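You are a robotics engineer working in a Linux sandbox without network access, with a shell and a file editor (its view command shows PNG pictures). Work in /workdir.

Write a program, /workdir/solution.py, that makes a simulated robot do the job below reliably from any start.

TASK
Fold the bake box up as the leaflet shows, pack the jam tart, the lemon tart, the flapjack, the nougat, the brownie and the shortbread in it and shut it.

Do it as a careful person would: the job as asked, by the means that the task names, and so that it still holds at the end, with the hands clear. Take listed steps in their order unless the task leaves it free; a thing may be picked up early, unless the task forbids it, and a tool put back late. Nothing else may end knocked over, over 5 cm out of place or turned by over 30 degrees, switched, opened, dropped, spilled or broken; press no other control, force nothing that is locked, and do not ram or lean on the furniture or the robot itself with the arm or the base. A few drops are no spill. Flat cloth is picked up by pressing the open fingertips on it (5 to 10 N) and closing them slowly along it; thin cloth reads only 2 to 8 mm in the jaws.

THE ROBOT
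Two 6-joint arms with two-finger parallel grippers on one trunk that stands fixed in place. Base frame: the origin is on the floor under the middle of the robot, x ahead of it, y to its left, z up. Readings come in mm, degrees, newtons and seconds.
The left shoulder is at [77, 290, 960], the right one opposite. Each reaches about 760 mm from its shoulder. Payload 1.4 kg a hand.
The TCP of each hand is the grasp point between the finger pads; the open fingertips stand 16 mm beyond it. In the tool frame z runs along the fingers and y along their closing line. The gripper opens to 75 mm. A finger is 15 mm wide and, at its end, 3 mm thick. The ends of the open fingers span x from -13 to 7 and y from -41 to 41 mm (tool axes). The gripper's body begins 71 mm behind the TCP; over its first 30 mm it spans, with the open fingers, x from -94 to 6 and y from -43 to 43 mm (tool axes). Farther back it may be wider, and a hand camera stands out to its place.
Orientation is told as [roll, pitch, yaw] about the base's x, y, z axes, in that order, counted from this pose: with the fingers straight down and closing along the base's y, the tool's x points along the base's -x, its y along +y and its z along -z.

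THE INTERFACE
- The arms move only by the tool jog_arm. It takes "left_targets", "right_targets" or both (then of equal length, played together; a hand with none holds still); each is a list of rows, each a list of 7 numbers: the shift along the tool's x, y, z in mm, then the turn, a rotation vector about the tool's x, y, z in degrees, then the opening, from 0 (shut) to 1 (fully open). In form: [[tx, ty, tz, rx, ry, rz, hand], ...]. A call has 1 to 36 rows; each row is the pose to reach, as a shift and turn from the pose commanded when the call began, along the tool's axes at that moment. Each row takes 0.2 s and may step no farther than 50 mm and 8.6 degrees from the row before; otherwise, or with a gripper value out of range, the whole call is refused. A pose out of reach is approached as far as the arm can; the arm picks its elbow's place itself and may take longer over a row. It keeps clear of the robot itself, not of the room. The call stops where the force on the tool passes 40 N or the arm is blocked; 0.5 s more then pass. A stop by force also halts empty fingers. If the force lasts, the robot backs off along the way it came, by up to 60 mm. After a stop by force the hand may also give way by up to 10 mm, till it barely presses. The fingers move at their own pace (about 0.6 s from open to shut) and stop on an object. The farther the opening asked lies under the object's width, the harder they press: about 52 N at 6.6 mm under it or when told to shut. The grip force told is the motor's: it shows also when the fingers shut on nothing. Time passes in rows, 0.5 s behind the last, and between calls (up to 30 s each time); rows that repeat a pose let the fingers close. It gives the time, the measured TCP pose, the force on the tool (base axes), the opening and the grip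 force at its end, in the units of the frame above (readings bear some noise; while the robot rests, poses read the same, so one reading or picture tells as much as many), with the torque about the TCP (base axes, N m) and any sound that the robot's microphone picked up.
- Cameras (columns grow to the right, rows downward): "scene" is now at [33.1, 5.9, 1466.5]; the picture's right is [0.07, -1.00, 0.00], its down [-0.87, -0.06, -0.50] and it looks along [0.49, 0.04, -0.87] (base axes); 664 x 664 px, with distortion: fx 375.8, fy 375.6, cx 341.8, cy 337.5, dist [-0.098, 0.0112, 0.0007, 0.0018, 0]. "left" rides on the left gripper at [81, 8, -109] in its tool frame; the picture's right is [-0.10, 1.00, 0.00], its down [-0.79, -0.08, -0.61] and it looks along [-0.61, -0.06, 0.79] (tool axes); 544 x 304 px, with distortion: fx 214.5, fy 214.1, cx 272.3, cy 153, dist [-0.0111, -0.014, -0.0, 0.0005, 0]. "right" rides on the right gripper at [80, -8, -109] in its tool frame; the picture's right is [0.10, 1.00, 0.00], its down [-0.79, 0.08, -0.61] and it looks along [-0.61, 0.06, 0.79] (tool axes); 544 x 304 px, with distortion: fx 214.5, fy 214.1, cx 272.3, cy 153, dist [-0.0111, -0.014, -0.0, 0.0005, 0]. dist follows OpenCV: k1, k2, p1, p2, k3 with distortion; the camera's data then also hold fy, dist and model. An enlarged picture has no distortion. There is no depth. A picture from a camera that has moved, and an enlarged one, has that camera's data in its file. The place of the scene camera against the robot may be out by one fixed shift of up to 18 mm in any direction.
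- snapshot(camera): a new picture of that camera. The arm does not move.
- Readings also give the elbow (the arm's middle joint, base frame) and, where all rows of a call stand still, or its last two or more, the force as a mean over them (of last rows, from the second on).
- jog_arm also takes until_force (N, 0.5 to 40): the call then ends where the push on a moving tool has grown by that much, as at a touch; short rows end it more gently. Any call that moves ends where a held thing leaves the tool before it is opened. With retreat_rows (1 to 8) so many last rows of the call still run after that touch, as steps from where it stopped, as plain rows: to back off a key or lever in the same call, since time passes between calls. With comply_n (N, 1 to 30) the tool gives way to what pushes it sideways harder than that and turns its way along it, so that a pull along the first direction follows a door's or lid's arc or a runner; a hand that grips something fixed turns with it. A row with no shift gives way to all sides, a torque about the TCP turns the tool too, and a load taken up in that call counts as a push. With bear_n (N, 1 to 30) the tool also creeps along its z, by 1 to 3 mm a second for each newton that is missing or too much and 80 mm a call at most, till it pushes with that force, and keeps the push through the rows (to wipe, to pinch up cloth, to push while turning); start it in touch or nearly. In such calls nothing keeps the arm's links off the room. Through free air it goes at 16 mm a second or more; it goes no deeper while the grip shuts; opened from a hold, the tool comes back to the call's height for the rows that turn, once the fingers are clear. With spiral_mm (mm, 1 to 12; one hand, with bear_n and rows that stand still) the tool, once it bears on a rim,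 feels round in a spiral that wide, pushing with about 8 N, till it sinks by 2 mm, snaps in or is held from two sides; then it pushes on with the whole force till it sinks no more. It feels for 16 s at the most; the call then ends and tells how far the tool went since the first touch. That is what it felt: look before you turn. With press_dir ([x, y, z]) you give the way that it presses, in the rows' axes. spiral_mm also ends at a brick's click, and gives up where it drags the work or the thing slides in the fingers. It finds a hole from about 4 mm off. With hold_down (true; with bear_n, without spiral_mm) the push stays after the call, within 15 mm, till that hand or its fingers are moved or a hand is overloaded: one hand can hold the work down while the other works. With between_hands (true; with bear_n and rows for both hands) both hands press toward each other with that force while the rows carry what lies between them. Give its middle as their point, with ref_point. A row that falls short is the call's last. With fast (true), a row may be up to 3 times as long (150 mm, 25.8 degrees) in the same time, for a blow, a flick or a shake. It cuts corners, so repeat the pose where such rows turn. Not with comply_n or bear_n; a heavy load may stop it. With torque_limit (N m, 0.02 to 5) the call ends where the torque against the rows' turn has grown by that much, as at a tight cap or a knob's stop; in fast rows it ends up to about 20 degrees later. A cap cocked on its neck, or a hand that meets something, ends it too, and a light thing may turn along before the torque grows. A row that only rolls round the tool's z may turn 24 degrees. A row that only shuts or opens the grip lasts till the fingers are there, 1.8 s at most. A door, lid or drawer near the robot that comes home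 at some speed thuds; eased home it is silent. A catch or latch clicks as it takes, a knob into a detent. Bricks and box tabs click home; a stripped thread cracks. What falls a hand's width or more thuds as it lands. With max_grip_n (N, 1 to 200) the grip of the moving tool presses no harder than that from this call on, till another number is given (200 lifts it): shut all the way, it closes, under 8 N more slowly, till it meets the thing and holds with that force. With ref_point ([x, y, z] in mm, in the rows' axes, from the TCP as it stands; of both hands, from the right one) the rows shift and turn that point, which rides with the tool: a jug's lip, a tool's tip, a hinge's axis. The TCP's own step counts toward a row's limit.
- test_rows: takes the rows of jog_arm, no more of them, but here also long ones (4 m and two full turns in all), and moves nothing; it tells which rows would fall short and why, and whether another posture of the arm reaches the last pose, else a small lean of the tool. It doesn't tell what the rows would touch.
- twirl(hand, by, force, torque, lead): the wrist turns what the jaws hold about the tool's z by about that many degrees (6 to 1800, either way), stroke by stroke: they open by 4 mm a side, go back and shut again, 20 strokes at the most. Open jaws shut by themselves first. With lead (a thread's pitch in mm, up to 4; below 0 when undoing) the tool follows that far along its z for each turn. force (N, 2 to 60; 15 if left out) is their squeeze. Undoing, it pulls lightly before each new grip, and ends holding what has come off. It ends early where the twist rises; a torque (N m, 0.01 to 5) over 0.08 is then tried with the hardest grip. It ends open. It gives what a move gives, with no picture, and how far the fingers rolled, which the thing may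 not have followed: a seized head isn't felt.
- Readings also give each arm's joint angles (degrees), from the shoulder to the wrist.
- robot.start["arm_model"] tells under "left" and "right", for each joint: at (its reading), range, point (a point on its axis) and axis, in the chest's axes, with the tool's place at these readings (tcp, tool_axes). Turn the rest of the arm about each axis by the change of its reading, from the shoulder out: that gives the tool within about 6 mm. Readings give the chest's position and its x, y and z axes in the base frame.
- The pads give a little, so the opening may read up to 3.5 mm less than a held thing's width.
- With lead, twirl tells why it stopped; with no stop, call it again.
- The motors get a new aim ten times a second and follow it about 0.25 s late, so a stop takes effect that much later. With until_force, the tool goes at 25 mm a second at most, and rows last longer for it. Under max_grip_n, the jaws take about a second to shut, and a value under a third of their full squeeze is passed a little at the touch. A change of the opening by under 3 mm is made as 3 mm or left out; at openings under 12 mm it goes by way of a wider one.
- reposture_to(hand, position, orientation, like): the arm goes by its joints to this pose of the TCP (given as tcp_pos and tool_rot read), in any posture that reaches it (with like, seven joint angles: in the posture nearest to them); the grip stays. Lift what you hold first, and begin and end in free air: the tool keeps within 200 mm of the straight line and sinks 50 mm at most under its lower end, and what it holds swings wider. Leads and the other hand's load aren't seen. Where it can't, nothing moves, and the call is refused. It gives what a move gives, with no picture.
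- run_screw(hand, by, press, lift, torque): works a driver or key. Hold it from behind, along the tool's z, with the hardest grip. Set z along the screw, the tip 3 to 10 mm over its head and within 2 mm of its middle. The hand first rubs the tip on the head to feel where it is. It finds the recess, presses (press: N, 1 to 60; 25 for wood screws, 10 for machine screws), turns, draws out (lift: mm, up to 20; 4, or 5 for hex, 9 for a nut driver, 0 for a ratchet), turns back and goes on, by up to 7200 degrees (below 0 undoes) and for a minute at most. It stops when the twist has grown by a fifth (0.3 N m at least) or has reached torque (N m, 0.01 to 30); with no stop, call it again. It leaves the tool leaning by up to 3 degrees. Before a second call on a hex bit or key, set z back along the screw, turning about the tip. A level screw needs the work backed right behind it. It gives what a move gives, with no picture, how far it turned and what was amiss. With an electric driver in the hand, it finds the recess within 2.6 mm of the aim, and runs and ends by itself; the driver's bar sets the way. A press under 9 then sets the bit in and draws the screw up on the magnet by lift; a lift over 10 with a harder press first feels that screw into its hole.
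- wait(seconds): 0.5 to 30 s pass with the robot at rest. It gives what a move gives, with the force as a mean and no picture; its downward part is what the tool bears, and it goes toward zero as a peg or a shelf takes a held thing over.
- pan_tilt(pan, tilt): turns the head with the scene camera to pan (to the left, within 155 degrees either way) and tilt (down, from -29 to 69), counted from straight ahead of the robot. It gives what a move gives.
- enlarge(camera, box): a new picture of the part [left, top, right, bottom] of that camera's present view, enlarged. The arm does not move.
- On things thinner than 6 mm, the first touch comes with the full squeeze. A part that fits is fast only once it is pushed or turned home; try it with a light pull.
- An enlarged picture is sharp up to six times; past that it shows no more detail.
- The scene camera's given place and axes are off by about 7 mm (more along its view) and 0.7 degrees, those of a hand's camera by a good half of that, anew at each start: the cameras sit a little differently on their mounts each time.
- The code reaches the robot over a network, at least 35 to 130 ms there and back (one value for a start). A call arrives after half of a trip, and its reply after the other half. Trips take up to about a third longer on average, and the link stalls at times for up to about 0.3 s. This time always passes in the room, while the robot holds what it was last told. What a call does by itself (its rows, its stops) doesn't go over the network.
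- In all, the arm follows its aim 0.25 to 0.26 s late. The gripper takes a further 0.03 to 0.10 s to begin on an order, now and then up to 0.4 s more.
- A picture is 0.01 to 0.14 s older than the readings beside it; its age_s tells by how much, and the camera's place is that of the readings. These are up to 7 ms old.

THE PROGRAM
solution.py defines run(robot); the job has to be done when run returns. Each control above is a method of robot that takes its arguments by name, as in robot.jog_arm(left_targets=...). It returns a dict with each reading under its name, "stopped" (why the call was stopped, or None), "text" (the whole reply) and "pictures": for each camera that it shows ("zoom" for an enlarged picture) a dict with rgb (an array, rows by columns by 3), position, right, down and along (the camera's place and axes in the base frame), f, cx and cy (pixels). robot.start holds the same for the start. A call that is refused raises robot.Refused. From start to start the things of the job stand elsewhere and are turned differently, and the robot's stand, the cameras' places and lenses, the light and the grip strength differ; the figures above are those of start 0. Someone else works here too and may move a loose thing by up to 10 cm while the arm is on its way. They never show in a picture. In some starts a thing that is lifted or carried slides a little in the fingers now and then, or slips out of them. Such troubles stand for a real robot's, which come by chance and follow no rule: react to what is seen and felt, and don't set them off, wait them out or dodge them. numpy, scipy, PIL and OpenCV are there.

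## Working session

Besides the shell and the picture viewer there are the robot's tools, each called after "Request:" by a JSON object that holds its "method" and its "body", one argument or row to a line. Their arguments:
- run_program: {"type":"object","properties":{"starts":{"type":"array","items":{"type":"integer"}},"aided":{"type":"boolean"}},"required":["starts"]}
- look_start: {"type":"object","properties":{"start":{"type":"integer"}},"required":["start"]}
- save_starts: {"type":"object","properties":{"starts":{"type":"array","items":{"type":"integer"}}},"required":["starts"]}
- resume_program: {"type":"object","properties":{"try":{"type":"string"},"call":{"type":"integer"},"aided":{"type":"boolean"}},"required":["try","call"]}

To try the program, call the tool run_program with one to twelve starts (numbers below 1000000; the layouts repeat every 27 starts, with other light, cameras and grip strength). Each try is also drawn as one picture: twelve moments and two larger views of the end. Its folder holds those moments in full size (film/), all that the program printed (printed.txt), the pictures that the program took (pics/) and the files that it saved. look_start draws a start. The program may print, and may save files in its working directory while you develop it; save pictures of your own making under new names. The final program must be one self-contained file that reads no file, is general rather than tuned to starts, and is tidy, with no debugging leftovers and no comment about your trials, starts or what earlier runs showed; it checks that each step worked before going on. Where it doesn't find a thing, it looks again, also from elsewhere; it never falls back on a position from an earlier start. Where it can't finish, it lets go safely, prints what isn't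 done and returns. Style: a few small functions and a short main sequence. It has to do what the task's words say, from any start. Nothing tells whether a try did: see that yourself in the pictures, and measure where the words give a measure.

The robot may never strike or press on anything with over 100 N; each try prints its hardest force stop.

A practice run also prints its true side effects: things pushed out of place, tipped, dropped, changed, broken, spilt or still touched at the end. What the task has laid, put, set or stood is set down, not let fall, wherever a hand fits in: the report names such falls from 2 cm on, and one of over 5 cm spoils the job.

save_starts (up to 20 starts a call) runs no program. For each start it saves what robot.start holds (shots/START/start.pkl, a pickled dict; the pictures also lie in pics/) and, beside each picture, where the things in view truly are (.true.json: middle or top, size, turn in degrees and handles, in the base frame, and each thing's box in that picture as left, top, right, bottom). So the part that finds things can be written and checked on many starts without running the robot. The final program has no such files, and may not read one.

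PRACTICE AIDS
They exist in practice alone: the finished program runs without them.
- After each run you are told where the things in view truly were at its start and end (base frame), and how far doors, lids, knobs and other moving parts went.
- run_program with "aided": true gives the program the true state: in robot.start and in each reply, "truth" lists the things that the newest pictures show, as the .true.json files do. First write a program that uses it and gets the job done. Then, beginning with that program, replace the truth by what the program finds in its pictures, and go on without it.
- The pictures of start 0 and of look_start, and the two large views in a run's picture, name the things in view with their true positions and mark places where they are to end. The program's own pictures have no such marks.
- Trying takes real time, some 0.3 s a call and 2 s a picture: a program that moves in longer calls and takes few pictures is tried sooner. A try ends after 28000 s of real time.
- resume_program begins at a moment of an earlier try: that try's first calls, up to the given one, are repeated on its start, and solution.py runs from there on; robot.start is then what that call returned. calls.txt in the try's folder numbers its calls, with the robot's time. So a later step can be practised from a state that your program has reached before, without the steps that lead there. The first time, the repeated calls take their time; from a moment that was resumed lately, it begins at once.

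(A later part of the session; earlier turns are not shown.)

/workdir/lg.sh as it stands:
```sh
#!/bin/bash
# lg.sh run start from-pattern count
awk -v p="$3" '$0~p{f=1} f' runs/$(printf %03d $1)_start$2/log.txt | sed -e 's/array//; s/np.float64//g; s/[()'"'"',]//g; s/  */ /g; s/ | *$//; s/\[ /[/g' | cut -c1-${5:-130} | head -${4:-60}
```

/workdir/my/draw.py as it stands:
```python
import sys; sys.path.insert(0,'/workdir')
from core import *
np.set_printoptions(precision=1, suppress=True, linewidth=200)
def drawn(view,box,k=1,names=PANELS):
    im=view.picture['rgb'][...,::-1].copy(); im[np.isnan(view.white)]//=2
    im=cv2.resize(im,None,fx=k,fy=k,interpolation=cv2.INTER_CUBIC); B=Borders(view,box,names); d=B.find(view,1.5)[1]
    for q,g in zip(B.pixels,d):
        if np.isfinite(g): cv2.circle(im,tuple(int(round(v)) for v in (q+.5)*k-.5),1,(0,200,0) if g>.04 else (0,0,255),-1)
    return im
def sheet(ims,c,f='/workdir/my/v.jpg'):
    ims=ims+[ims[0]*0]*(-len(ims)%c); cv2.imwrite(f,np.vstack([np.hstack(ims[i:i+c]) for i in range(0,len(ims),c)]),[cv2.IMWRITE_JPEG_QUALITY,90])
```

```bash
cd /workdir; ls runs | tail -10 | tr '\n' ' '; (cd my; nohup python3 u1.py 065 > u1.out 2>&1 &) ; ./lg.sh 65 36 "== raise_front" 220 105 | grep -v "plan [0-9]* [lr]"
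```

```text
065_start27 065_start28 065_start30 065_start32 065_start33 065_start36 065_start37 065_start38 065_start50 065_start53 700 #271 == raise_front
700 #271 plan -95 -> 7 [20. -80. 180.] left right side -1 0
712 #274 look37 0.71 [8 -7 -1] z0.6 t0.3
726 #277 slid | [416 268 17 0] g 2.6 f 8
732 #281 look38 0.88 [11 -6 -1] z-1.5 t0.2
732 #281 plan 4 -> 9 [0. -40. 0.] left left side -1 0
750 #285 look39 0.76 [8 -8 -1] z0.7 t0.6
760 #288 slid | LS 89 [413 225 17 0] g 2.6 f 9
766 #292 look40 0.80 [9 -8 -1] z-1.4 t1.2
784 #296 look41 0.99 [9 -8 -1] z-1.2 t0.7
796 #301 look42 0.78 [7 -8 -1] z-0.8 t0.3 FW=-0 WT=47
805 #303 pinched | FW 2 IW 4 g 2.3 f 30
818 #315 carried | FW 75 WT 18 IW -0 [405 222 13 0] g 2.6 f 31
826 #319 look43 0.83 [9 -6 -1] z0.8 t0.3 FW=38 WT=36 | FW 40 IW 4 
826 #319 == square_side left side
852 #325 look44 0.84 [8 -8 -1] z-0.0 t0.6 LS=88
859 #327 squared | WT 31 LS 92 [408 222 13 0] g 2.6 f 13
861 #328 == square_side right side | LS 90 
866 #331 look45 0.93 [10 -5 -1] z-0.4 t0.2 RS=92
873 #333 squared | RS 92 g 2.6 f 13
875 #334 == roll_front | RS 88 [406 221 13 0] 
875 #334 plan -15 -> 25 [-60. -60. -10.] left right side 1 0
880 #337 look46 0.94 [10 -5 -1] z-0.6 t0.2
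890 #340 slid | [347 161 3 1] g 2.6 f 8
897 #344 look47 0.97 [11 -5 -1] z-0.5 t0.3
908 #348 look48 0.97 [6 -6 -1] z1.4 t0.2
920 #353 look49 0.86 [6 -6 -1] z-0.1 t0.4
933 #362 rolled | FW 85 WT 89 IW 25 g 43.9 f 1
937 #363 down | FW 88 WT 97 IW 40 g 39.9 f 15
943 #364 squeezed | FW 90 WT 72 IW 108 g 8.6 f 41
 heard: click click
955 #368 == fold_flap right lid wing 86 | WT 94 IW 85 
972 #374 look50 0.99 [7 -5 -1] z0.7 t0.7 RLW=0
985 #378 stroke 29.3/30.0 chord 62.0 | RLW 4 [349 161 3 0] g 55.4 f 0
993 #382 look51 1.00 [6 -4 -1] z0.3 t0.5 RLW=10
1006 #386 stroke 28.3/30.0 chord 52.9 | RLW 54 [346 159 5 0] g 45.5 f 4
1013 #390 look52 0.97 [7 -5 -1] z-0.5 t0.3 RLW=28 | RLW 30 
1026 #394 stroke 29.0/30.0 chord 43.5 | RLW 108 [348 159 5 0] g 35.6 f 0
1034 #398 look53 0.98 [6 -5 -1] z0.9 t0.8 RLW=88 | RLW 59 
1034 #398 == fold_flap left lid wing 86
1034 #398 plan -5 -> 19 [-40. 0. -20.] left right side 1 0
1048 #402 look54 0.84 [10 -8 -1] z-0.7 t0.8
1059 #405 slid | [311 156 -15 1] g 2.6 f 8
1065 #409 look55 0.85 [10 -7 -1] z-0.4 t0.5
1078 #413 look56 0.96 [3 -6 -1] z0.3 t0.4 LLW=1
1091 #417 stroke 29.0/30.0 chord 61.7 | LLW 49 g 57.4 f 8
1097 #421 look57 0.97 [5 -5 -1] z0.8 t0.5 LLW=19 | LLW 23 
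1110 #425 stroke 30.0/30.0 chord 47.9 | LLW 102 [309 157 -15 0] g 38.9 f 0
1117 #429 look58 0.97 [5 -5 -1] z0.9 t0.5 LLW=56 | LLW 56 
1135 #434 over 30.5 [-3.3 0.9 28.7] | LLW 149 g 31.0 f 0
1142 #438 look59 0.99 [6 -5 -2] z0.8 t0.7 LLW=86 | LLW 86 
1142 #438 == fold_flap lid flap 45
1149 #441 look60 0.66 [5 -1 -1] z0.1 t1.2 LF=10
1163 #445 stroke 29.6/30.0 chord 53.2 | LF 57 [308 155 -15 0] g 47.9 f 8
1170 #449 look61 0.67 [5 -1 -2] z0.1 t1.1 LF=35 | LF 30 
1183 #453 stroke 30.8/30.0 chord 44.9 | LF 103 [308 158 -14 0] g 37.3 f 0
1190 #457 look62 0.66 [4 -2 -2] z0.1 t1.0 LF=59 | LF 56 
1190 #457 == raise_back
1201 #461 look63 0.63 [5 -4 -2] z1.7 t0.5
1201 #461 TROUBLE the box is not where it was
1209 #468 survey64 0.69 [17 -7 -1] z0.0 t0.0 BW=-1
1209 #468 == raise_back
1218 #471 look65 0.79 [5 -4 -2] z2.1 t0.9
1229 #476 look66 0.64 [16 2 3] z-0.7 t0.2 BW=42
1229 #476 TROUBLE the box is not where it was
1245 #485 survey67 0.72 [16 -8 -1] z0.0 t0.0 BW=-1 | [310 160 -14 0] 
1245 #485 == raise_back
1254 #488 look68 0.63 [11 -7 -1] z0.4 t1.0
1254 #488 TROUBLE the box is not where it was
1262 #495 survey69 0.73 [16 -8 -1] z0.0 t0.0 BW=-1
1262 #495 == raise_back
1271 #498 look70 0.78 [5 -4 -2] z1.2 t0.8
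1282 #503 look71 0.89 [12 -2 1] z-0.0 t0.3 BW=6
1289 #505 pinched | LF 65 g 2.3 f 22
1302 #513 lifted | LID 13 LF 67 g 2.3 f 22
1310 #517 look72 0.91 [11 -4 0] z0.4 t0.5 BW=22 | LF 56 
1310 #517 == pack jam tart
1322 #522 food73 ja[5 -8 0] sh[15 -12 3] no[2 -9 -3] le[9 -10 0] fl[15 -9 -2] br[-345 295 -6] | BW 20 LID
1322 #522 picks {left: 20 right: 20}
1331 #525 food74 ja[8 -12 0]
1335 #528 felt 4.9
1340 #531 took jam tart 0 20 | g 35.3 f 6
1347 #534 look75 0.79 [7 -6 -1] z1.1 t0.3
1350 #537 put | g 34.6 f 8
1353 #538 == pack lemon tart
1359 #541 food76 sh[15 -12 3] no[2 -9 -3] le[9 -10 0] fl[15 -9 -2] br[-346 293 -6] ja[10 -2 0]
1359 #541 picks {left: 17 right: 20}
1369 #544 food77 le[17 -11 0]
1373 #547 felt 7.0
1378 #550 took lemon tart 345 30 | g 35.3 f 5
1383 #553 look78 0.65 [17 -3 -1] z3.9 t0.6
1387 #556 put | g 35.3 f 5
1390 #557 == pack flapjack
1393 #560 food79 sh[15 -13 -2] no[1 -9 -4] br[-345 295 -7] fl[15 -9 -3] le[9 -4 0] ja[10 -2 0]
1393 #560 picks {left: 14 right: 18}
1402 #563 food80 fl[3 -11 -3]
1406 #566 felt -0.9
1411 #569 took flapjack 0 10 | g 32.3 f 3
1416 #572 look81 0.71 [6 -4 -1] z-1.0 t0.3
1419 #575 put | g 32.3 f 3
1422 #576 == pack nougat
1428 #579 food82 sh[15 -13 -2] no[2 -10 0] br[-132 -151 -15] le[9 -5 0] fl[3 -1 89] ja[10 -2 0]
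1428 #579 picks {left: 4 right: 20}
1436 #582 food83 no[33 -43 -88]
1440 #585 felt -1.0
1445 #588 took nougat 90 25 | g 0.0 f 12
1445 #588 TROUBLE the nougat is not in the fingers
1453 #595 survey84 0.84 [7 -5 -1] z0.0 t0.0
1453 #595 == pack nougat
1453 #597 food85 sh[15 -13 -2] no[2 -10 0] br[-132 -151 -15] le[9 -5 0] fl[3 -1 89] ja[10 -2 0]
1453 #597 picks {left: 4 right: 20}
1462 #600 food86 no[33 -42 -88]
1466 #603 felt -0.7
1472 #606 took nougat 90 25 | g 0.0 f 17
1472 #606 TROUBLE the nougat is not in the fingers
1480 #613 survey87 0.82 [7 -5 -1] z0.0 t0.0
1480 #613 == pack nougat
1480 #615 food88 sh[15 -13 -1] no[2 -10 0] br[-346 293 -7] le[9 -5 0] fl[3 -1 89] ja[10 -2 0]
1480 #615 picks {left: 4 right: 20}
1489 #618 food89 no[34 -44 -64]
1494 #621 felt -0.4
1499 #624 took nougat 0 25 | g 0.0 f 10
1499 #624 TROUBLE the nougat is not in the fingers
1507 #631 survey90 0.79 [7 -5 -1] z0.0 t0.0
1507 #631 == pack nougat
1507 #633 food91 sh[15 -13 -1] no[2 -9 -1] br[-346 293 -7] le[9 -5 0] fl[3 -1 89] ja[10 -2 0]
1507 #633 picks {left: 10 right: 20}
1517 #636 food92 no[0 -10 -1]
1520 #639 felt -1.2
1525 #642 took nougat 0 25 | g 27.1 f 4
1530 #645 look93 0.98 [7 -1 -1] z1.1 t0.1
1534 #648 put | g 26.7 f 3
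1536 #649 == pack brownie
1543 #652 food94 sh[15 -13 -1] br[-345 295 -7] le[9 -5 0] fl[-3 -17 89] ja[11 -2 0]
1543 #652 picks {left: -5 right: -12}
1549 #655 food95 br[-347 324 -11]
1552 #658 felt 5.8 | BW 0 LBE 94 LLW 84 [311 157 -13 0] 
1558 #661 took brownie 270 -20 | BW 5 LBE 92 g 0.0 f 18
1558 #661 TROUBLE the brownie is not in the fingers
1564 #668 survey96 0.84 [7 -5 -1] z0.0 t0.0
1564 #668 == pack brownie
1564 #670 food97 sh[15 -13 -1] br[-132 -151 77] le[7 -5 0] fl[2 -1 88] ja[11 -2 0] no[4 -57 -36]
1564 #670 picks {left: -1 right: 20}
1574 #673 food98 br[-171 -166 -19]
1578 #676 felt -5.2
1583 #679 took brownie 0 15 | g 0.0 f 12
1583 #679 TROUBLE the brownie is not in the fingers
1591 #686 survey99 0.84 [7 -5 -1] z0.0 t0.0
1591 #686 == pack brownie
1591 #688 food100 sh[15 -13 -1] br[-132 -151 -15] le[8 -5 0] fl[2 -1 88] ja[-4 -14 0]
1591 #688 picks {left: -5 right: 20}
1601 #691 food101 br[-127 -158 77]
1605 #694 felt -1.3
1610 #697 took brownie 180 20 | g 0.0 f 0
1610 #697 TROUBLE the brownie is not in the fingers
1617 #704 survey102 0.79 [7 -5 -1] z0.0 t0.0
1617 #704 == pack brownie
1617 #706 food103 sh[15 -12 2] br[-117 -155 81] le[7 -5 0] fl[2 -1 88] ja[10 -3 0]
1617 #706 picks {left: -17 right: 20}
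1628 #709 food104 br[-161 -171 81]
1632 #712 felt -4.2
1637 #715 took brownie 90 20 | g 0.0 f 22
1637 #715 TROUBLE the brownie is not in the fingers
1646 #718 END {FW: 89 WT: 94 RS: 90 IW: 85 LS: 90 BW: 5 RFE: 90 LFE: 90 LBE: 92 LLW: 84 LID: -2 LF: 56 RB
```

```bash
cd /workdir; ls; wc -l src/*.py; ls my | head -100; cat mk.sh lg.sh dev.py; ls runs | tail -20
```

```text
__pycache__
core.py
dev.py
lg.sh
lib.py
mk.sh
mont.py
my
pics
runs
shots
solution.py
src
start0
vis.py
  285 src/a_arm.py
   97 src/b_box.py
  271 src/c_see.py
   59 src/c_seefood.py
  128 src/c_view.py
  176 src/d_plan.py
  229 src/e_fold.py
  101 src/f_pack.py
   93 src/g_shut.py
  208 src/h_job.py
 1647 total
blanks.pkl
cal.pkl
cal1.py
cal2.py
cal3.py
draw.py
dry.py
ed.py
exp_fold.py
exp_roll.py
exp_shut.py
f2.py
f3.py
feas.py
kin.py
lay.py
looks0.pkl
looks1.pkl
looks10.pkl
looks11.pkl
looks12.pkl
looks13.pkl
looks16.pkl
looks19.pkl
looks2.pkl
looks20.pkl
looks21.pkl
looks22.pkl
looks23.pkl
looks24.pkl
looks25.pkl
looks26.pkl
looks3.pkl
looks4.pkl
looks5.pkl
looks6.pkl
looks7.pkl
looks8.pkl
looks9.pkl
m0.jpg
m1.jpg
m2.jpg
ov.py
rect.png
rect.py
src_v1
src_v2
src_v3
src_v4
t1.py
t10.py
t11.py
t12.py
t13.py
t14.py
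t15.py
t16.py
t17.py
t18.py
t19.py
t2.py
t3.py
t4.py
t5.py
t6.py
t7.py
t8.py
t9.py
tab0.pkl
tab1.pkl
tab10.pkl
tab11.pkl
tab12.pkl
tab13.pkl
tab14.pkl
tab15.pkl
tab16.pkl
tab17.pkl
tab18.pkl
tab19.pkl
tab2.pkl
tab20.pkl
tab21.pkl
tab22.pkl
tab23.pkl
tab24.pkl
tab25.pkl
tab26.pkl
tab3.pkl
tab4.pkl
tab5.pkl
tab6.pkl
tab7.pkl
tab8.pkl
tab9.pkl
tips.py
top.py
true_064.pkl
u1.out
u1.py
#!/bin/bash
cd /workdir; cat src/[a-y]_*.py > core.py
#!/bin/bash
# lg.sh run start from-pattern count
awk -v p="$3" '$0~p{f=1} f' runs/$(printf %03d $1)_start$2/log.txt | sed -e 's/array//; s/np.float64//g; s/[()'"'"',]//g; s/  */ /g; s/ | *$//; s/\[ /[/g' | cut -c1-${5:-130} | head -${4:-60}
import os; os.environ['OMP_NUM_THREADS']=os.environ['OPENBLAS_NUM_THREADS']='1'
import core
from core import *
import pickle
cv2.setNumThreads(1)
np.set_printoptions(precision=1, suppress=True, linewidth=200)
def truth(r): return {t['name']: t for t in r.get('truth', [])}
def tangles(r): return {n[9:]: t['now'] for n, t in truth(r).items() if 'now' in t}
SHORT={n:''.join(w[0] for w in n.split()).upper() for n in PANELS}; SHORT['lid']='LID'
class D: job=None; last={}; place=None; n=0; angles={}; true=None; food={}; log=None; calls=0
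def out(*a): print(*a,file=D.log,flush=True)
def note(tag,h=None):
    A=D.job.arms; an=D.angles
    ch=' '.join('%s %.0f'%(SHORT[n],a) for n,a in an.items() if abs(a-D.last.get(n,0))>1.5)
    D.last.update({n:a for n,a in an.items() if abs(a-D.last.get(n,0))>1.5})
    pl=''
    if D.true is not None and (D.place is None or np.abs(D.true-D.place).max()>1.5): D.place=D.true; pl=str(D.true.round().astype(int))
    out('%3.0f #%d'%(A.reply['time_s'],D.calls),tag,'|',ch,pl,'' if h is None else 'g %.1f f %.0f'%(A.gap(h),A.reply[h+'_finger_force']))
def slim(x):
    if not isinstance(x,View): return x
    return dict(picture=dict(x.picture),eye=x.eye,axes=x.axes,mask=np.packbits(np.isnan(x.white)),tool=(x.in_tool.eye,x.in_tool.axes) if hasattr(x,'in_tool') else None)
def fat(x):
    if isinstance(x,Box): return Box(x.place,x.angles)
    if not (isinstance(x,dict) and 'picture' in x): return x
    v=View(x['picture']); v.eye,v.axes=x['eye'],x['axes']; v.white[np.unpackbits(x['mask'])[:v.white.size].reshape(v.white.shape)>0]=np.nan
    if x['tool']: v.in_tool=copy.copy(v); v.in_tool.eye,v.in_tool.axes=x['tool']
    return v
def load(f):
    d=pickle.load(open(f,'rb')); d['args']=[fat(x) for x in d['args']]; return d
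def keep(kind,*args):
    A=D.job.arms
    pickle.dump(dict(args=[slim(x) for x in args],true=D.true,angles=dict(D.angles),food=dict(D.food),zero=dict(A.zero),q={h:A.joints(h)-A.zero[h] for h in HANDS}),open('%03d_%s.pkl'%(D.n,kind),'wb'))
    if kind in('look','survey'):
        view,_,seen,box,pose,names=args
        note('  %s%d %.2f %s z%.1f t%.1f %s'%(kind,D.n,agreement(seen,box),(box.place-(0 if D.true is None else D.true[:3])).round().astype(int),0 if pose is None else (seen.eye+seen.axes.T@view.axes@(pose.point-view.eye)-pose.point)[2],np.linalg.norm(spin_of(seen.axes.T@view.axes)),' '.join('%s=%.0f'%(SHORT[n],box.bend(n)) for n in names)))
    if kind=='food':
        note('  food%d '%D.n+' '.join('%s%s'%(n[:2],np.r_[s[:2]-D.food[n][:2],0 if 'tart' in n else (s[3]-D.food[n][3]+90)%180-90].round().astype(int) if n in D.food else s.astype(int)) for n,s in args[1].items()))
    D.n+=1
core.note=note; core.keep=keep
def hear(r):
    D.angles.update(tangles(r)); t=truth(r); b=t.get('bake box')
    if b: D.true=np.array([*b['centre'][:2],b['yaw'],b['tilt']])
    D.food.update({n:np.array([*x['centre'],x['yaw']]) for n,x in t.items() if n in FOOD})
    for l in r.get('text','').split('\n'):
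        if any(w in l for w in ('sound','hear','click','thud')): out('   ',l[:150])
    return r
def listen(robot):
    for name in ('jog_arm','snapshot','wait','enlarge','reposture_to','pan_tilt'):
        def wrapped(f=getattr(robot,name),**kw):
            D.calls+=1; return hear(f(**kw))
        setattr(robot,name,wrapped)
def begin(robot):
    D.log=open('log.txt','w'); listen(robot); hear(robot.start)
    if 'left_tcp_pos' not in robot.start: robot.start=robot.wait(seconds=.5)
    job=D.job=Job(robot); core.zoom=zoom
    return job
def zoom(job,tag=''): job.cameras.scene(np.vstack([job.box.at(u,v,h) for u in(-130,130) for v in(-140,140) for h in(0,150)])); note('  '+tag)
def run(robot):
    job=begin(robot); core.Job=lambda r:job
    import traceback
    try: core.run(robot)
    except Exception: out(traceback.format_exc()); raise
    note('END %s'%{SHORT[n]:round(a) for n,a in D.angles.items()})
063_start6
063_start7
064_start0
064_start18
064_start19
064_start2
064_start21
064_start24
064_start4
064_start6
065_start27
065_start28
065_start30
065_start32
065_start33
065_start36
065_start37
065_start38
065_start50
065_start53
```

```bash
cd /workdir; cat src/a_arm.py src/b_box.py
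```

```text
import contextlib
import copy
import itertools
import math
import re
from collections import ChainMap
from typing import NamedTuple

import cv2
import numpy as np
from scipy.ndimage import gaussian_filter, map_coordinates
from scipy.optimize import least_squares
from scipy.spatial import ConvexHull
from scipy.spatial.distance import cdist
from scipy.spatial.transform import Rotation

# Lengths are in mm, angles in degrees, forces in newtons.
HANDS = ('left', 'right')
SHOULDER = {'left': np.array([60, 300, 960.0]), 'right': np.array([60, -300, 960.0])}
LIMITS = np.array([[-140, -88, 24, -88, -88, -118], [140, 118, 175, 88, 88, 118]])
STIFFNESS = np.array([80, 80, 80, 10, 10, 10]) * 1000.0
LEVERS = np.array([400, 400, 350, 220, 170, 60])
FRICTION = np.array([0.17, 0.45, 0.4, 0.3, 0.27, 0.25])
DOWN = np.diag([-1.0, 1.0, -1.0])
X, Y, UP = np.eye(3)
TIP = np.array([-2, 0, 15.5])
TABLE, CARD = 740.0, 2.8


class Trouble(Exception):
    """A step cannot go on."""


def other(hand):
    return HANDS[hand == 'left']


def unit(v):
    return v / np.linalg.norm(v, axis=-1, keepdims=True)


def turn(axis, angle):
    """The rotation matrices about an axis, for one angle or an array of them."""
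    x, y, z = axis
    K = np.array([[0, -z, y], [z, 0, -x], [-y, x, 0]]) / np.sqrt(x * x + y * y + z * z)
    a = np.radians(angle)[..., None, None]
    return np.eye(3) + np.sin(a) * K + (1 - np.cos(a)) * (K @ K)


def spun(vector):
    return Rotation.from_rotvec(vector, degrees=True).as_matrix()


def spin_of(R):
    return Rotation.from_matrix(R).as_rotvec(degrees=True)


def polar(a, b, angle):
    return a * np.cos(np.radians(angle)) + b * np.sin(np.radians(angle))


def aim(azimuth, tilt, roll):
    """The fingers point down, lean by tilt toward azimuth, and are rolled about themselves."""
    return turn(UP, azimuth) @ turn(-Y, tilt) @ turn(UP, roll) @ DOWN


def chain(hand, q):
    """The joints' places and axes, the TCP and the tool's axes at these joint angles."""
    p, R, points, axes = SHOULDER[hand], np.eye(3), [], []
    for axis, angle, link in zip((UP, Y, Y, Y, UP, X), q - [0, 0, 90, 0, 0, 0],
                                 ((20, 0, 0), (0, 0, 264), (245, 0, 60), (74, 0, 0), (0, 0, 0), (166.3, 0, -44))):
        points.append(p)
        axes.append(R @ axis)
        R = R @ turn(axis, angle)
        p = p + R @ link
    return np.array(points), np.array(axes), p, R @ turn(Y, 90)


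def forward(hand, q):
    return chain(hand, q)[2:]


def inverse(hand, p, R):
    """The joint angles of tool poses, and how many degrees each pose keeps from the nearest limit."""
    w = p - 166.3 * R[..., 2] - 44 * R[..., 0] - SHOULDER[hand]
    azimuth = np.degrees(np.arctan2(w[..., 1], w[..., 0]))
    R = turn(UP, -azimuth) @ R
    yaw = np.degrees(np.arcsin(np.clip(R[..., 1, 2], -1, 1)))
    pitch = np.arctan2(-R[..., 0, 2], -R[..., 2, 2]) + np.pi / 2
    r, h = np.hypot(w[..., 0], w[..., 1]) - 20 - 74 * np.cos(pitch), w[..., 2] + 74 * np.sin(pitch)
    d, a, b = np.hypot(r, h), 264.0, 252.2
    shoulder = 90 - np.degrees(np.arctan2(h, r) + np.arccos(np.clip((a * a + d * d - b * b) / (2 * a * d), -1, 1)))
    elbow = 193.76 - np.degrees(np.arccos(np.clip((a * a + b * b - d * d) / (2 * a * b), -1, 1)))
    pitch = np.degrees(pitch)
    M = np.swapaxes(turn(Y, pitch) @ turn(UP, yaw) @ turn(Y, 90), -1, -2) @ R
    roll = np.degrees(np.arctan2(M[..., 1, 0], M[..., 0, 0]))
    q = np.stack([azimuth, shoulder, elbow, pitch - shoulder - elbow + 90, yaw, roll], -1)
    return q, np.minimum(np.minimum(q - LIMITS[0], LIMITS[1] - q).min(-1), a + b - d)


class Pose:
    """A hand's true pose and opening, with the force that it is to exert at a point."""

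    def __init__(self, point, R, gap, force=(0, 0, 0), tool_point=TIP):
        self.point, self.R, self.gap, self.force = np.array(point, float), R, gap, np.array(force, float)
        self.p, self.extra = self.point - R @ tool_point, np.zeros(6)

    def shifted(self, by, gap=None):
        return Pose(self.p + self.R @ TIP + by, self.R, self.gap if gap is None else gap)

    def finger(self, sign):
        return self.p + self.R @ (TIP + sign * self.gap / 2 * Y)

    def hull(self):
        """Points all over the hand and its camera."""
        return (HAND + self.gap / 2 * np.outer(FINGER_SIDE, Y)) @ self.R.T + self.p


def hand_shape():
    """Points on the shut hand in the tool's axes, and the way each goes as it opens."""
    points = []
    for z, x0, thick in ((15.5, -8, 3.5), (5, -15, 5), (-5, -22, 7), (-17, -31, 10), (-30, -42, 14), (-42, -52, 19), (-55, -68, 25)):
        points += [(x, s * y, z, s) for x in np.linspace(x0, 5, 2 - x0 // 20) for s in (-1, 1) for y in (0, thick)]
    points += [(x, y, z, 0) for x in np.linspace(-94, 6, 5) for y in np.linspace(-55, 55, 5) for z in (-72, -100)]
    points += [(-44 + 32 * np.cos(a), 32 * np.sin(a), z, 0) for a in np.arange(6) * np.pi / 3 for z in (-130, -160, -190)]
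    points += [(88 + x, y, -118 + z, 0) for x in (-17, 17) for y in (-22, 22) for z in (-17, 17)]
    points += [(x, 0, -149 + 0.3 * x, 0) for x in (10, 40)]
    return np.array(points)[:, :3], np.array(points)[:, 3]


HAND, FINGER_SIDE = hand_shape()
CORNERS = np.array([*itertools.product((-94, 6), (-55, 55), (-72, -100)), *itertools.product([105], (-22, 22), (-101, -135)), TIP])


def arm_balls(hand, poses):
    """Balls (x, y, z, radius) that cover the arm and its hand in these poses."""
    balls = []
    for pose in poses:
        joints = chain(hand, inverse(hand, pose.p, pose.R)[0])[0]
        line = np.vstack([np.linspace(joints[1], joints[2], 5), np.linspace(joints[2], joints[3], 6), joints[4]])
        balls += [np.c_[line, np.full(len(line), 60)], np.c_[pose.hull(), np.full(len(HAND), 3)]]
    return np.vstack(balls)


def arm_parts(hand, pose):
    """Groups of points whose outlines cover the arm in a picture."""
    hull, joints = pose.hull(), chain(hand, inverse(hand, pose.p, pose.R)[0])[0]
    ball = 62 * np.vstack([np.eye(3), -np.eye(3), unit(np.array(list(itertools.product((-1, 1), repeat=3))))])
    links = [np.vstack([a + ball, b + ball]) for a, b in zip(joints[1:4], joints[2:5])]
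    return [hull[FINGER_SIDE == 1], hull[FINGER_SIDE == -1], hull[(FINGER_SIDE == 0) & (HAND[:, 0] < 8)], hull[HAND[:, 0] > 8]] + links


def clearance(a, b):
    return (cdist(a[:, :3], b[:, :3]) - a[:, 3:] - b[:, 3]).min()


def leeway(hand, p, R):
    """How far tool poses keep from the joints' limits and from the board that the arms stand on."""
    x, z = (R[..., k, :] @ CORNERS.T + p[..., k, None] for k in (0, 2))
    return np.minimum(inverse(hand, p, R)[1], 0.8 * np.maximum(x - 182, z - 888).min(-1))


def reach(hand, poses):
    return leeway(hand, np.array([x.p for x in poses]), np.array([x.R for x in poses])).min()


def in_steps(stations, step):
    """The rows (place, axes, opening) that lead from the first station through the others, slowly near the table."""
    rows = []
    for (p0, R0, g0), (p1, R1, g1) in zip(stations, stations[1:]):
        spin, most = spin_of(R0.T @ R1), min(step, 14 if min(p0[2], p1[2]) < TABLE + 70 else 45)
        n = int(max(np.linalg.norm(p1 - p0) / most, np.linalg.norm(spin) / min(8, step))) + 1
        rows += [(p0 + t * (p1 - p0), R0 @ spun(t * spin), g0 + t * (g1 - g0)) for t in np.arange(1, n + 1) / n]
    return rows


class Arms:
    """Moves the hands by true poses: it allows for the joints' zero errors and for their give under load."""

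    def __init__(self, robot):
        self.robot, self.reply = robot, robot.start
        self.zero = {h: np.zeros(6) for h in HANDS}
        self.usual_zero, self.laden, self.clicks = dict(self.zero), False, 0
        self.lose_track()

    def lose_track(self):
        """At the start and after a stop, only the readings tell what the arms were last told."""
        self.told = {h: (*self.read(h), self.gap(h)) for h in HANDS}
        self.trail = {h: self.joints(h) - self.zero[h] for h in HANDS}
        self.unsure = set(HANDS)

    def read(self, hand):
        R = Rotation.from_euler('xyz', self.reply[hand + '_tool_rot'], degrees=True).as_matrix() @ DOWN
        return np.array(self.reply[hand + '_tcp_pos'], float), R

    def gap(self, hand):
        return self.reply[hand + '_finger_gap']

    def joints(self, hand):
        return inverse(hand, *self.read(hand))[0] + self.zero[hand]

    def pose(self, hand):
        p, R = forward(hand, self.joints(hand))
        return Pose(p + R @ TIP, R, self.gap(hand))

    def command(self, hand, pose):
        q = inverse(hand, pose.p, pose.R)[0]
        points, axes = chain(hand, q)[:2]
        give = np.degrees(np.cross(axes, pose.point - points) @ pose.force / STIFFNESS)
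        q = q - self.zero[hand]
        self.trail[hand] = np.clip(self.trail[hand], q - FRICTION, q + FRICTION)
        return (*forward(hand, np.clip(2 * q - self.trail[hand] + give + pose.extra, *LIMITS)), pose.gap)

    def move(self, hand, way, step=30.0, **options):
        """Goes through these poses, by at most step mm in a row. Card that slips from between the fingers does not end it."""
        rows = [self.command(hand, pose) for pose in way]
        while rows:
            rows = in_steps([self.told[hand]] + rows, step)
            count, (p0, R0, _) = math.ceil(len(rows) / math.ceil(len(rows) / 36)), self.told[hand]
            targets = [[*map(float, R0.T @ (p - p0)), *map(float, spin_of(R0.T @ R)), float(np.clip(g / 75, 0, 1))] for p, R, g in rows[:count]]
            due = self.reply['time_s'] + 0.2 * count
            self.reply = self.robot.jog_arm(**{hand + '_targets': targets}, **options)
            self.told[hand], stop = rows[count - 1], self.reply['stopped']
            self.clicks += self.reply['text'].count('click')
            if stop or self.reply['time_s'] < due:
                self.lose_track()
                note('STOP ' + ' '.join(l for l in self.reply['text'].split('\n') if 'row' in l or 'reach' in l)[:90], hand)
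                if self.laden or 'left the tool' not in (stop or ''):
                    raise Trouble(f"the {hand} arm was stopped: {stop or 'its way is out of reach'}")
                count = int(re.search(r'row (\d+)', stop + f' row {count}')[1])
                self.anchor(hand)
            rows = rows[count:]

    def follow(self, hand, way, most=8.0, extra=np.zeros(6), **options):
        """Goes pose by pose, and makes up for what the soft joints lag with up to so much more force."""
        for pose in way:
            pose.extra = extra
            self.move(hand, [pose], 14, **options)
            extra = extra + 0.8 * (inverse(hand, pose.p, pose.R)[0] - self.joints(hand))
            extra = extra / max(1, np.abs(np.radians(extra) * STIFFNESS / LEVERS).max() / most)
        return extra

    def way_to(self, hand, goal, height):
        """The poses that lead up, across by the joints, and down to the goal."""
        def raised(pose, most=np.inf):
            high = pose.shifted(np.clip(TABLE + height - pose.point[2], 0, most) * UP)
            home = unit((SHOULDER[hand] - high.p) * [1, 1, 0])
            for _ in range(15):
                if inverse(hand, high.p, high.R)[0][2] < LIMITS[0, 2] + 3:
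                    high = high.shifted(8 * home)
            return high
        here = self.pose(hand).shifted(0 * UP, self.told[hand][2])
        start, end = (inverse(hand, pose.p, pose.R)[0] for pose in (raised(here), raised(goal)))
        across = [forward(hand, q) for q in np.linspace(start, end, int(np.abs(start - end).max() / 7) + 2)]
        return [raised(here, 60), raised(here)] + [raised(Pose(p + R @ TIP, R, goal.gap)) for p, R in across[1:]] + [raised(goal, 60), goal]

    def travel(self, hand, goal, height=130):
        """Goes to the goal over the top of things, and slowly where it is low."""
        way, idle = self.way_to(hand, goal, height), arm_balls(other(hand), [self.pose(other(hand))])
        room = [clearance(arm_balls(hand, [pose]), idle) for pose in way]
        if min(room) < min(12, room[0] - 3):
            raise Trouble(f'the other arm is in the way of the {hand} one')
        self.move(hand, way, 45)

    def park(self, *hands):
        for hand in hands:
            if np.linalg.norm(self.pose(hand).p - PARKED[hand].p) > 30:
                self.travel(hand, PARKED[hand])
            if hand in self.unsure:
                self.anchor(hand)
            self.zero[hand] = self.usual_zero[hand]

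    def anchor(self, hand):
        """Rows count from the pose last commanded, which only an absolute move makes known."""
        p, R = self.told[hand][:2]
        self.reply = self.robot.reposture_to(hand=hand, position=p.tolist(), like=list(self.reply[hand + '_joint angles']),
                                             orientation=Rotation.from_matrix(R @ DOWN).as_euler('xyz', degrees=True).tolist())
        self.unsure.discard(hand)

    def wait(self, seconds):
        self.reply = self.robot.wait(seconds=seconds)


PARKED = {'left': Pose([230, 470, 975], aim(20, 0, 0), 75), 'right': Pose([230, -400, 975], aim(-15, 0, 0), 75)}


def mirrored(points):
    return points + [(-u, v) for u, v in points[::-1]]


def die_line():
    """The panels of the flat blank (u to its right, v toward its lid): parent, point on the crease, way out, outline."""
    panels = {
        'base': (None, (0, 0), (0, 0), mirrored([(91.5, -76.5), (91.5, 76.5)])),
        'front wall': ('base', (0, -76.5), (0, -1), mirrored([(91.5, -123.7), (91.5, -76.5)])),
        'wall top': ('front wall', (0, -123.7), (0, -1), mirrored([(87.5, -130.4), (87.5, -123.7)])),
        'inner wall': ('wall top', (0, -130.4), (0, -1),
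                       mirrored([(32, -174.3), (35, -177.5), (64, -177.5), (67, -174.3), (85, -174.3), (87.5, -130.4)])),
        'back wall': ('base', (0, 76.5), (0, 1), mirrored([(91.5, 76.5), (91.5, 123.7)])),
        'lid': ('back wall', (0, 123.7), (0, 1), mirrored([(88, 123.7), (88, 267)])),
        'lid flap': ('lid', (0, 267), (0, 1), mirrored([(81, 267), (72, 305)]))}
    for side, s in (('left', -1), ('right', 1)):
        for name, parent, at, out, outline in (
                ('side', 'base', (91.5, 0), (1, 0), [(91.5, -73.3), (138.7, -73.3), (138.7, 73.3), (91.5, 73.3)]),
                ('front ear', side + ' side', (115.7, -73.3), (0, -1),
                 [(94.5, -132), (126, -132), (137, -111), (137, -73.3), (94.5, -73.3)]),
                ('back ear', side + ' side', (115.7, 73.3), (0, 1),
                 [(94.5, 73.3), (137, 73.3), (137, 107), (127, 126.5), (94.5, 126.5)]),
                ('lid wing', 'lid', (88, 195), (1, 0),
                 [(88, 128), (95, 130), (103, 135), (115, 151), (126, 172), (126, 245), (88, 260)])):
            panels[side + ' ' + name] = (parent, (s * at[0], at[1]), (s * out[0], out[1]), [(s * u, v) for u, v in outline[::s]])
    return {name: (parent, np.array([*at, 0.0]), np.array([*out, 0.0]), np.array(outline, float))
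            for name, (parent, at, out, outline) in panels.items()}


PANELS = die_line()
SIDES, EARS, WINGS = ([name for name in PANELS if name.endswith(kind)] for kind in ('side', 'ear', 'wing'))


class Box:
    """The blank's place (x, y, yaw) on the table and the angle of each crease."""

    def __init__(self, place, angles=None):
        self.place = np.array(place, float)
        self.angles = {name: 0.0 for name in PANELS} | (angles or {})
        self.frames = {'base': (turn(UP, self.place[2]), np.array([*self.place[:2], TABLE + CARD / 2]))}

    def but(self, angles=None, place=None):
        return Box(self.place if place is None else place, self.angles | (angles or {}))

    def frame(self, name):
        if name not in self.frames:
            parent, at, out, _ = PANELS[name]
            (R, t), fold = self.frame(parent), turn((out[1], -out[0], 0), self.angles[name])
            self.frames[name] = R @ fold, t + R @ (at - fold @ at)
        return self.frames[name]

    def at(self, u, v, height=0.0):
        """The point so high over the table at these coordinates of the base."""
        R, t = self.frame('base')
        return t + R @ [u, v, height - CARD / 2]

    def crease(self, name):
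        """A crease's middle, the way its flap points when unfolded, and the way it folds."""
        parent, at, out, _ = PANELS[name]
        R, t = self.frame(parent)
        return t + R @ at, R @ out, R[:, 2]

    def bend(self, name):
        """A flap's angle; the two creases of the wall top count as one."""
        return self.angles[name] + (self.angles['inner wall'] if name == 'wall top' else 0)

    def loose(self):
        """The creases that do not keep their angle exactly: the folded ones, and the ears on a folded side."""
        folded = {name for name in PANELS if abs(self.bend(name)) > 4}
        return [name for name in PANELS if name in folded or PANELS[name][0] in folded & {*SIDES, 'wall top'}]

    def balls(self, without=()):
        """Small balls along all edges that stand up from the table."""
        points = [[0, 0, 0]]
        for name in PANELS.keys() - set(without):
            R, t = self.frame(name)
            points += [p for p in rim(name, 10) @ R.T + t if p[2] > TABLE + 10]
        return np.c_[points, np.full(len(points), 1.5)]

    def height(self):
        return self.footprint()[:, 2].max() - TABLE

    def footprint(self, names=PANELS):
        """Points along the panels' edges."""
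        return np.vstack([rim(name, 40) @ self.frame(name)[0].T + self.frame(name)[1] for name in names])


def rim(name, step):
    corners = np.c_[PANELS[name][3], np.zeros(len(PANELS[name][3]))]
    return np.vstack([np.linspace(a, b, 1 + int(np.linalg.norm(a - b) / step), endpoint=False)
                      for a, b in zip(corners, np.roll(corners, 1, 0))])


def family(name):
    """A panel and all that hangs on it."""
    return [name] + [n for child in PANELS if PANELS[child][0] == name for n in family(child)]
```

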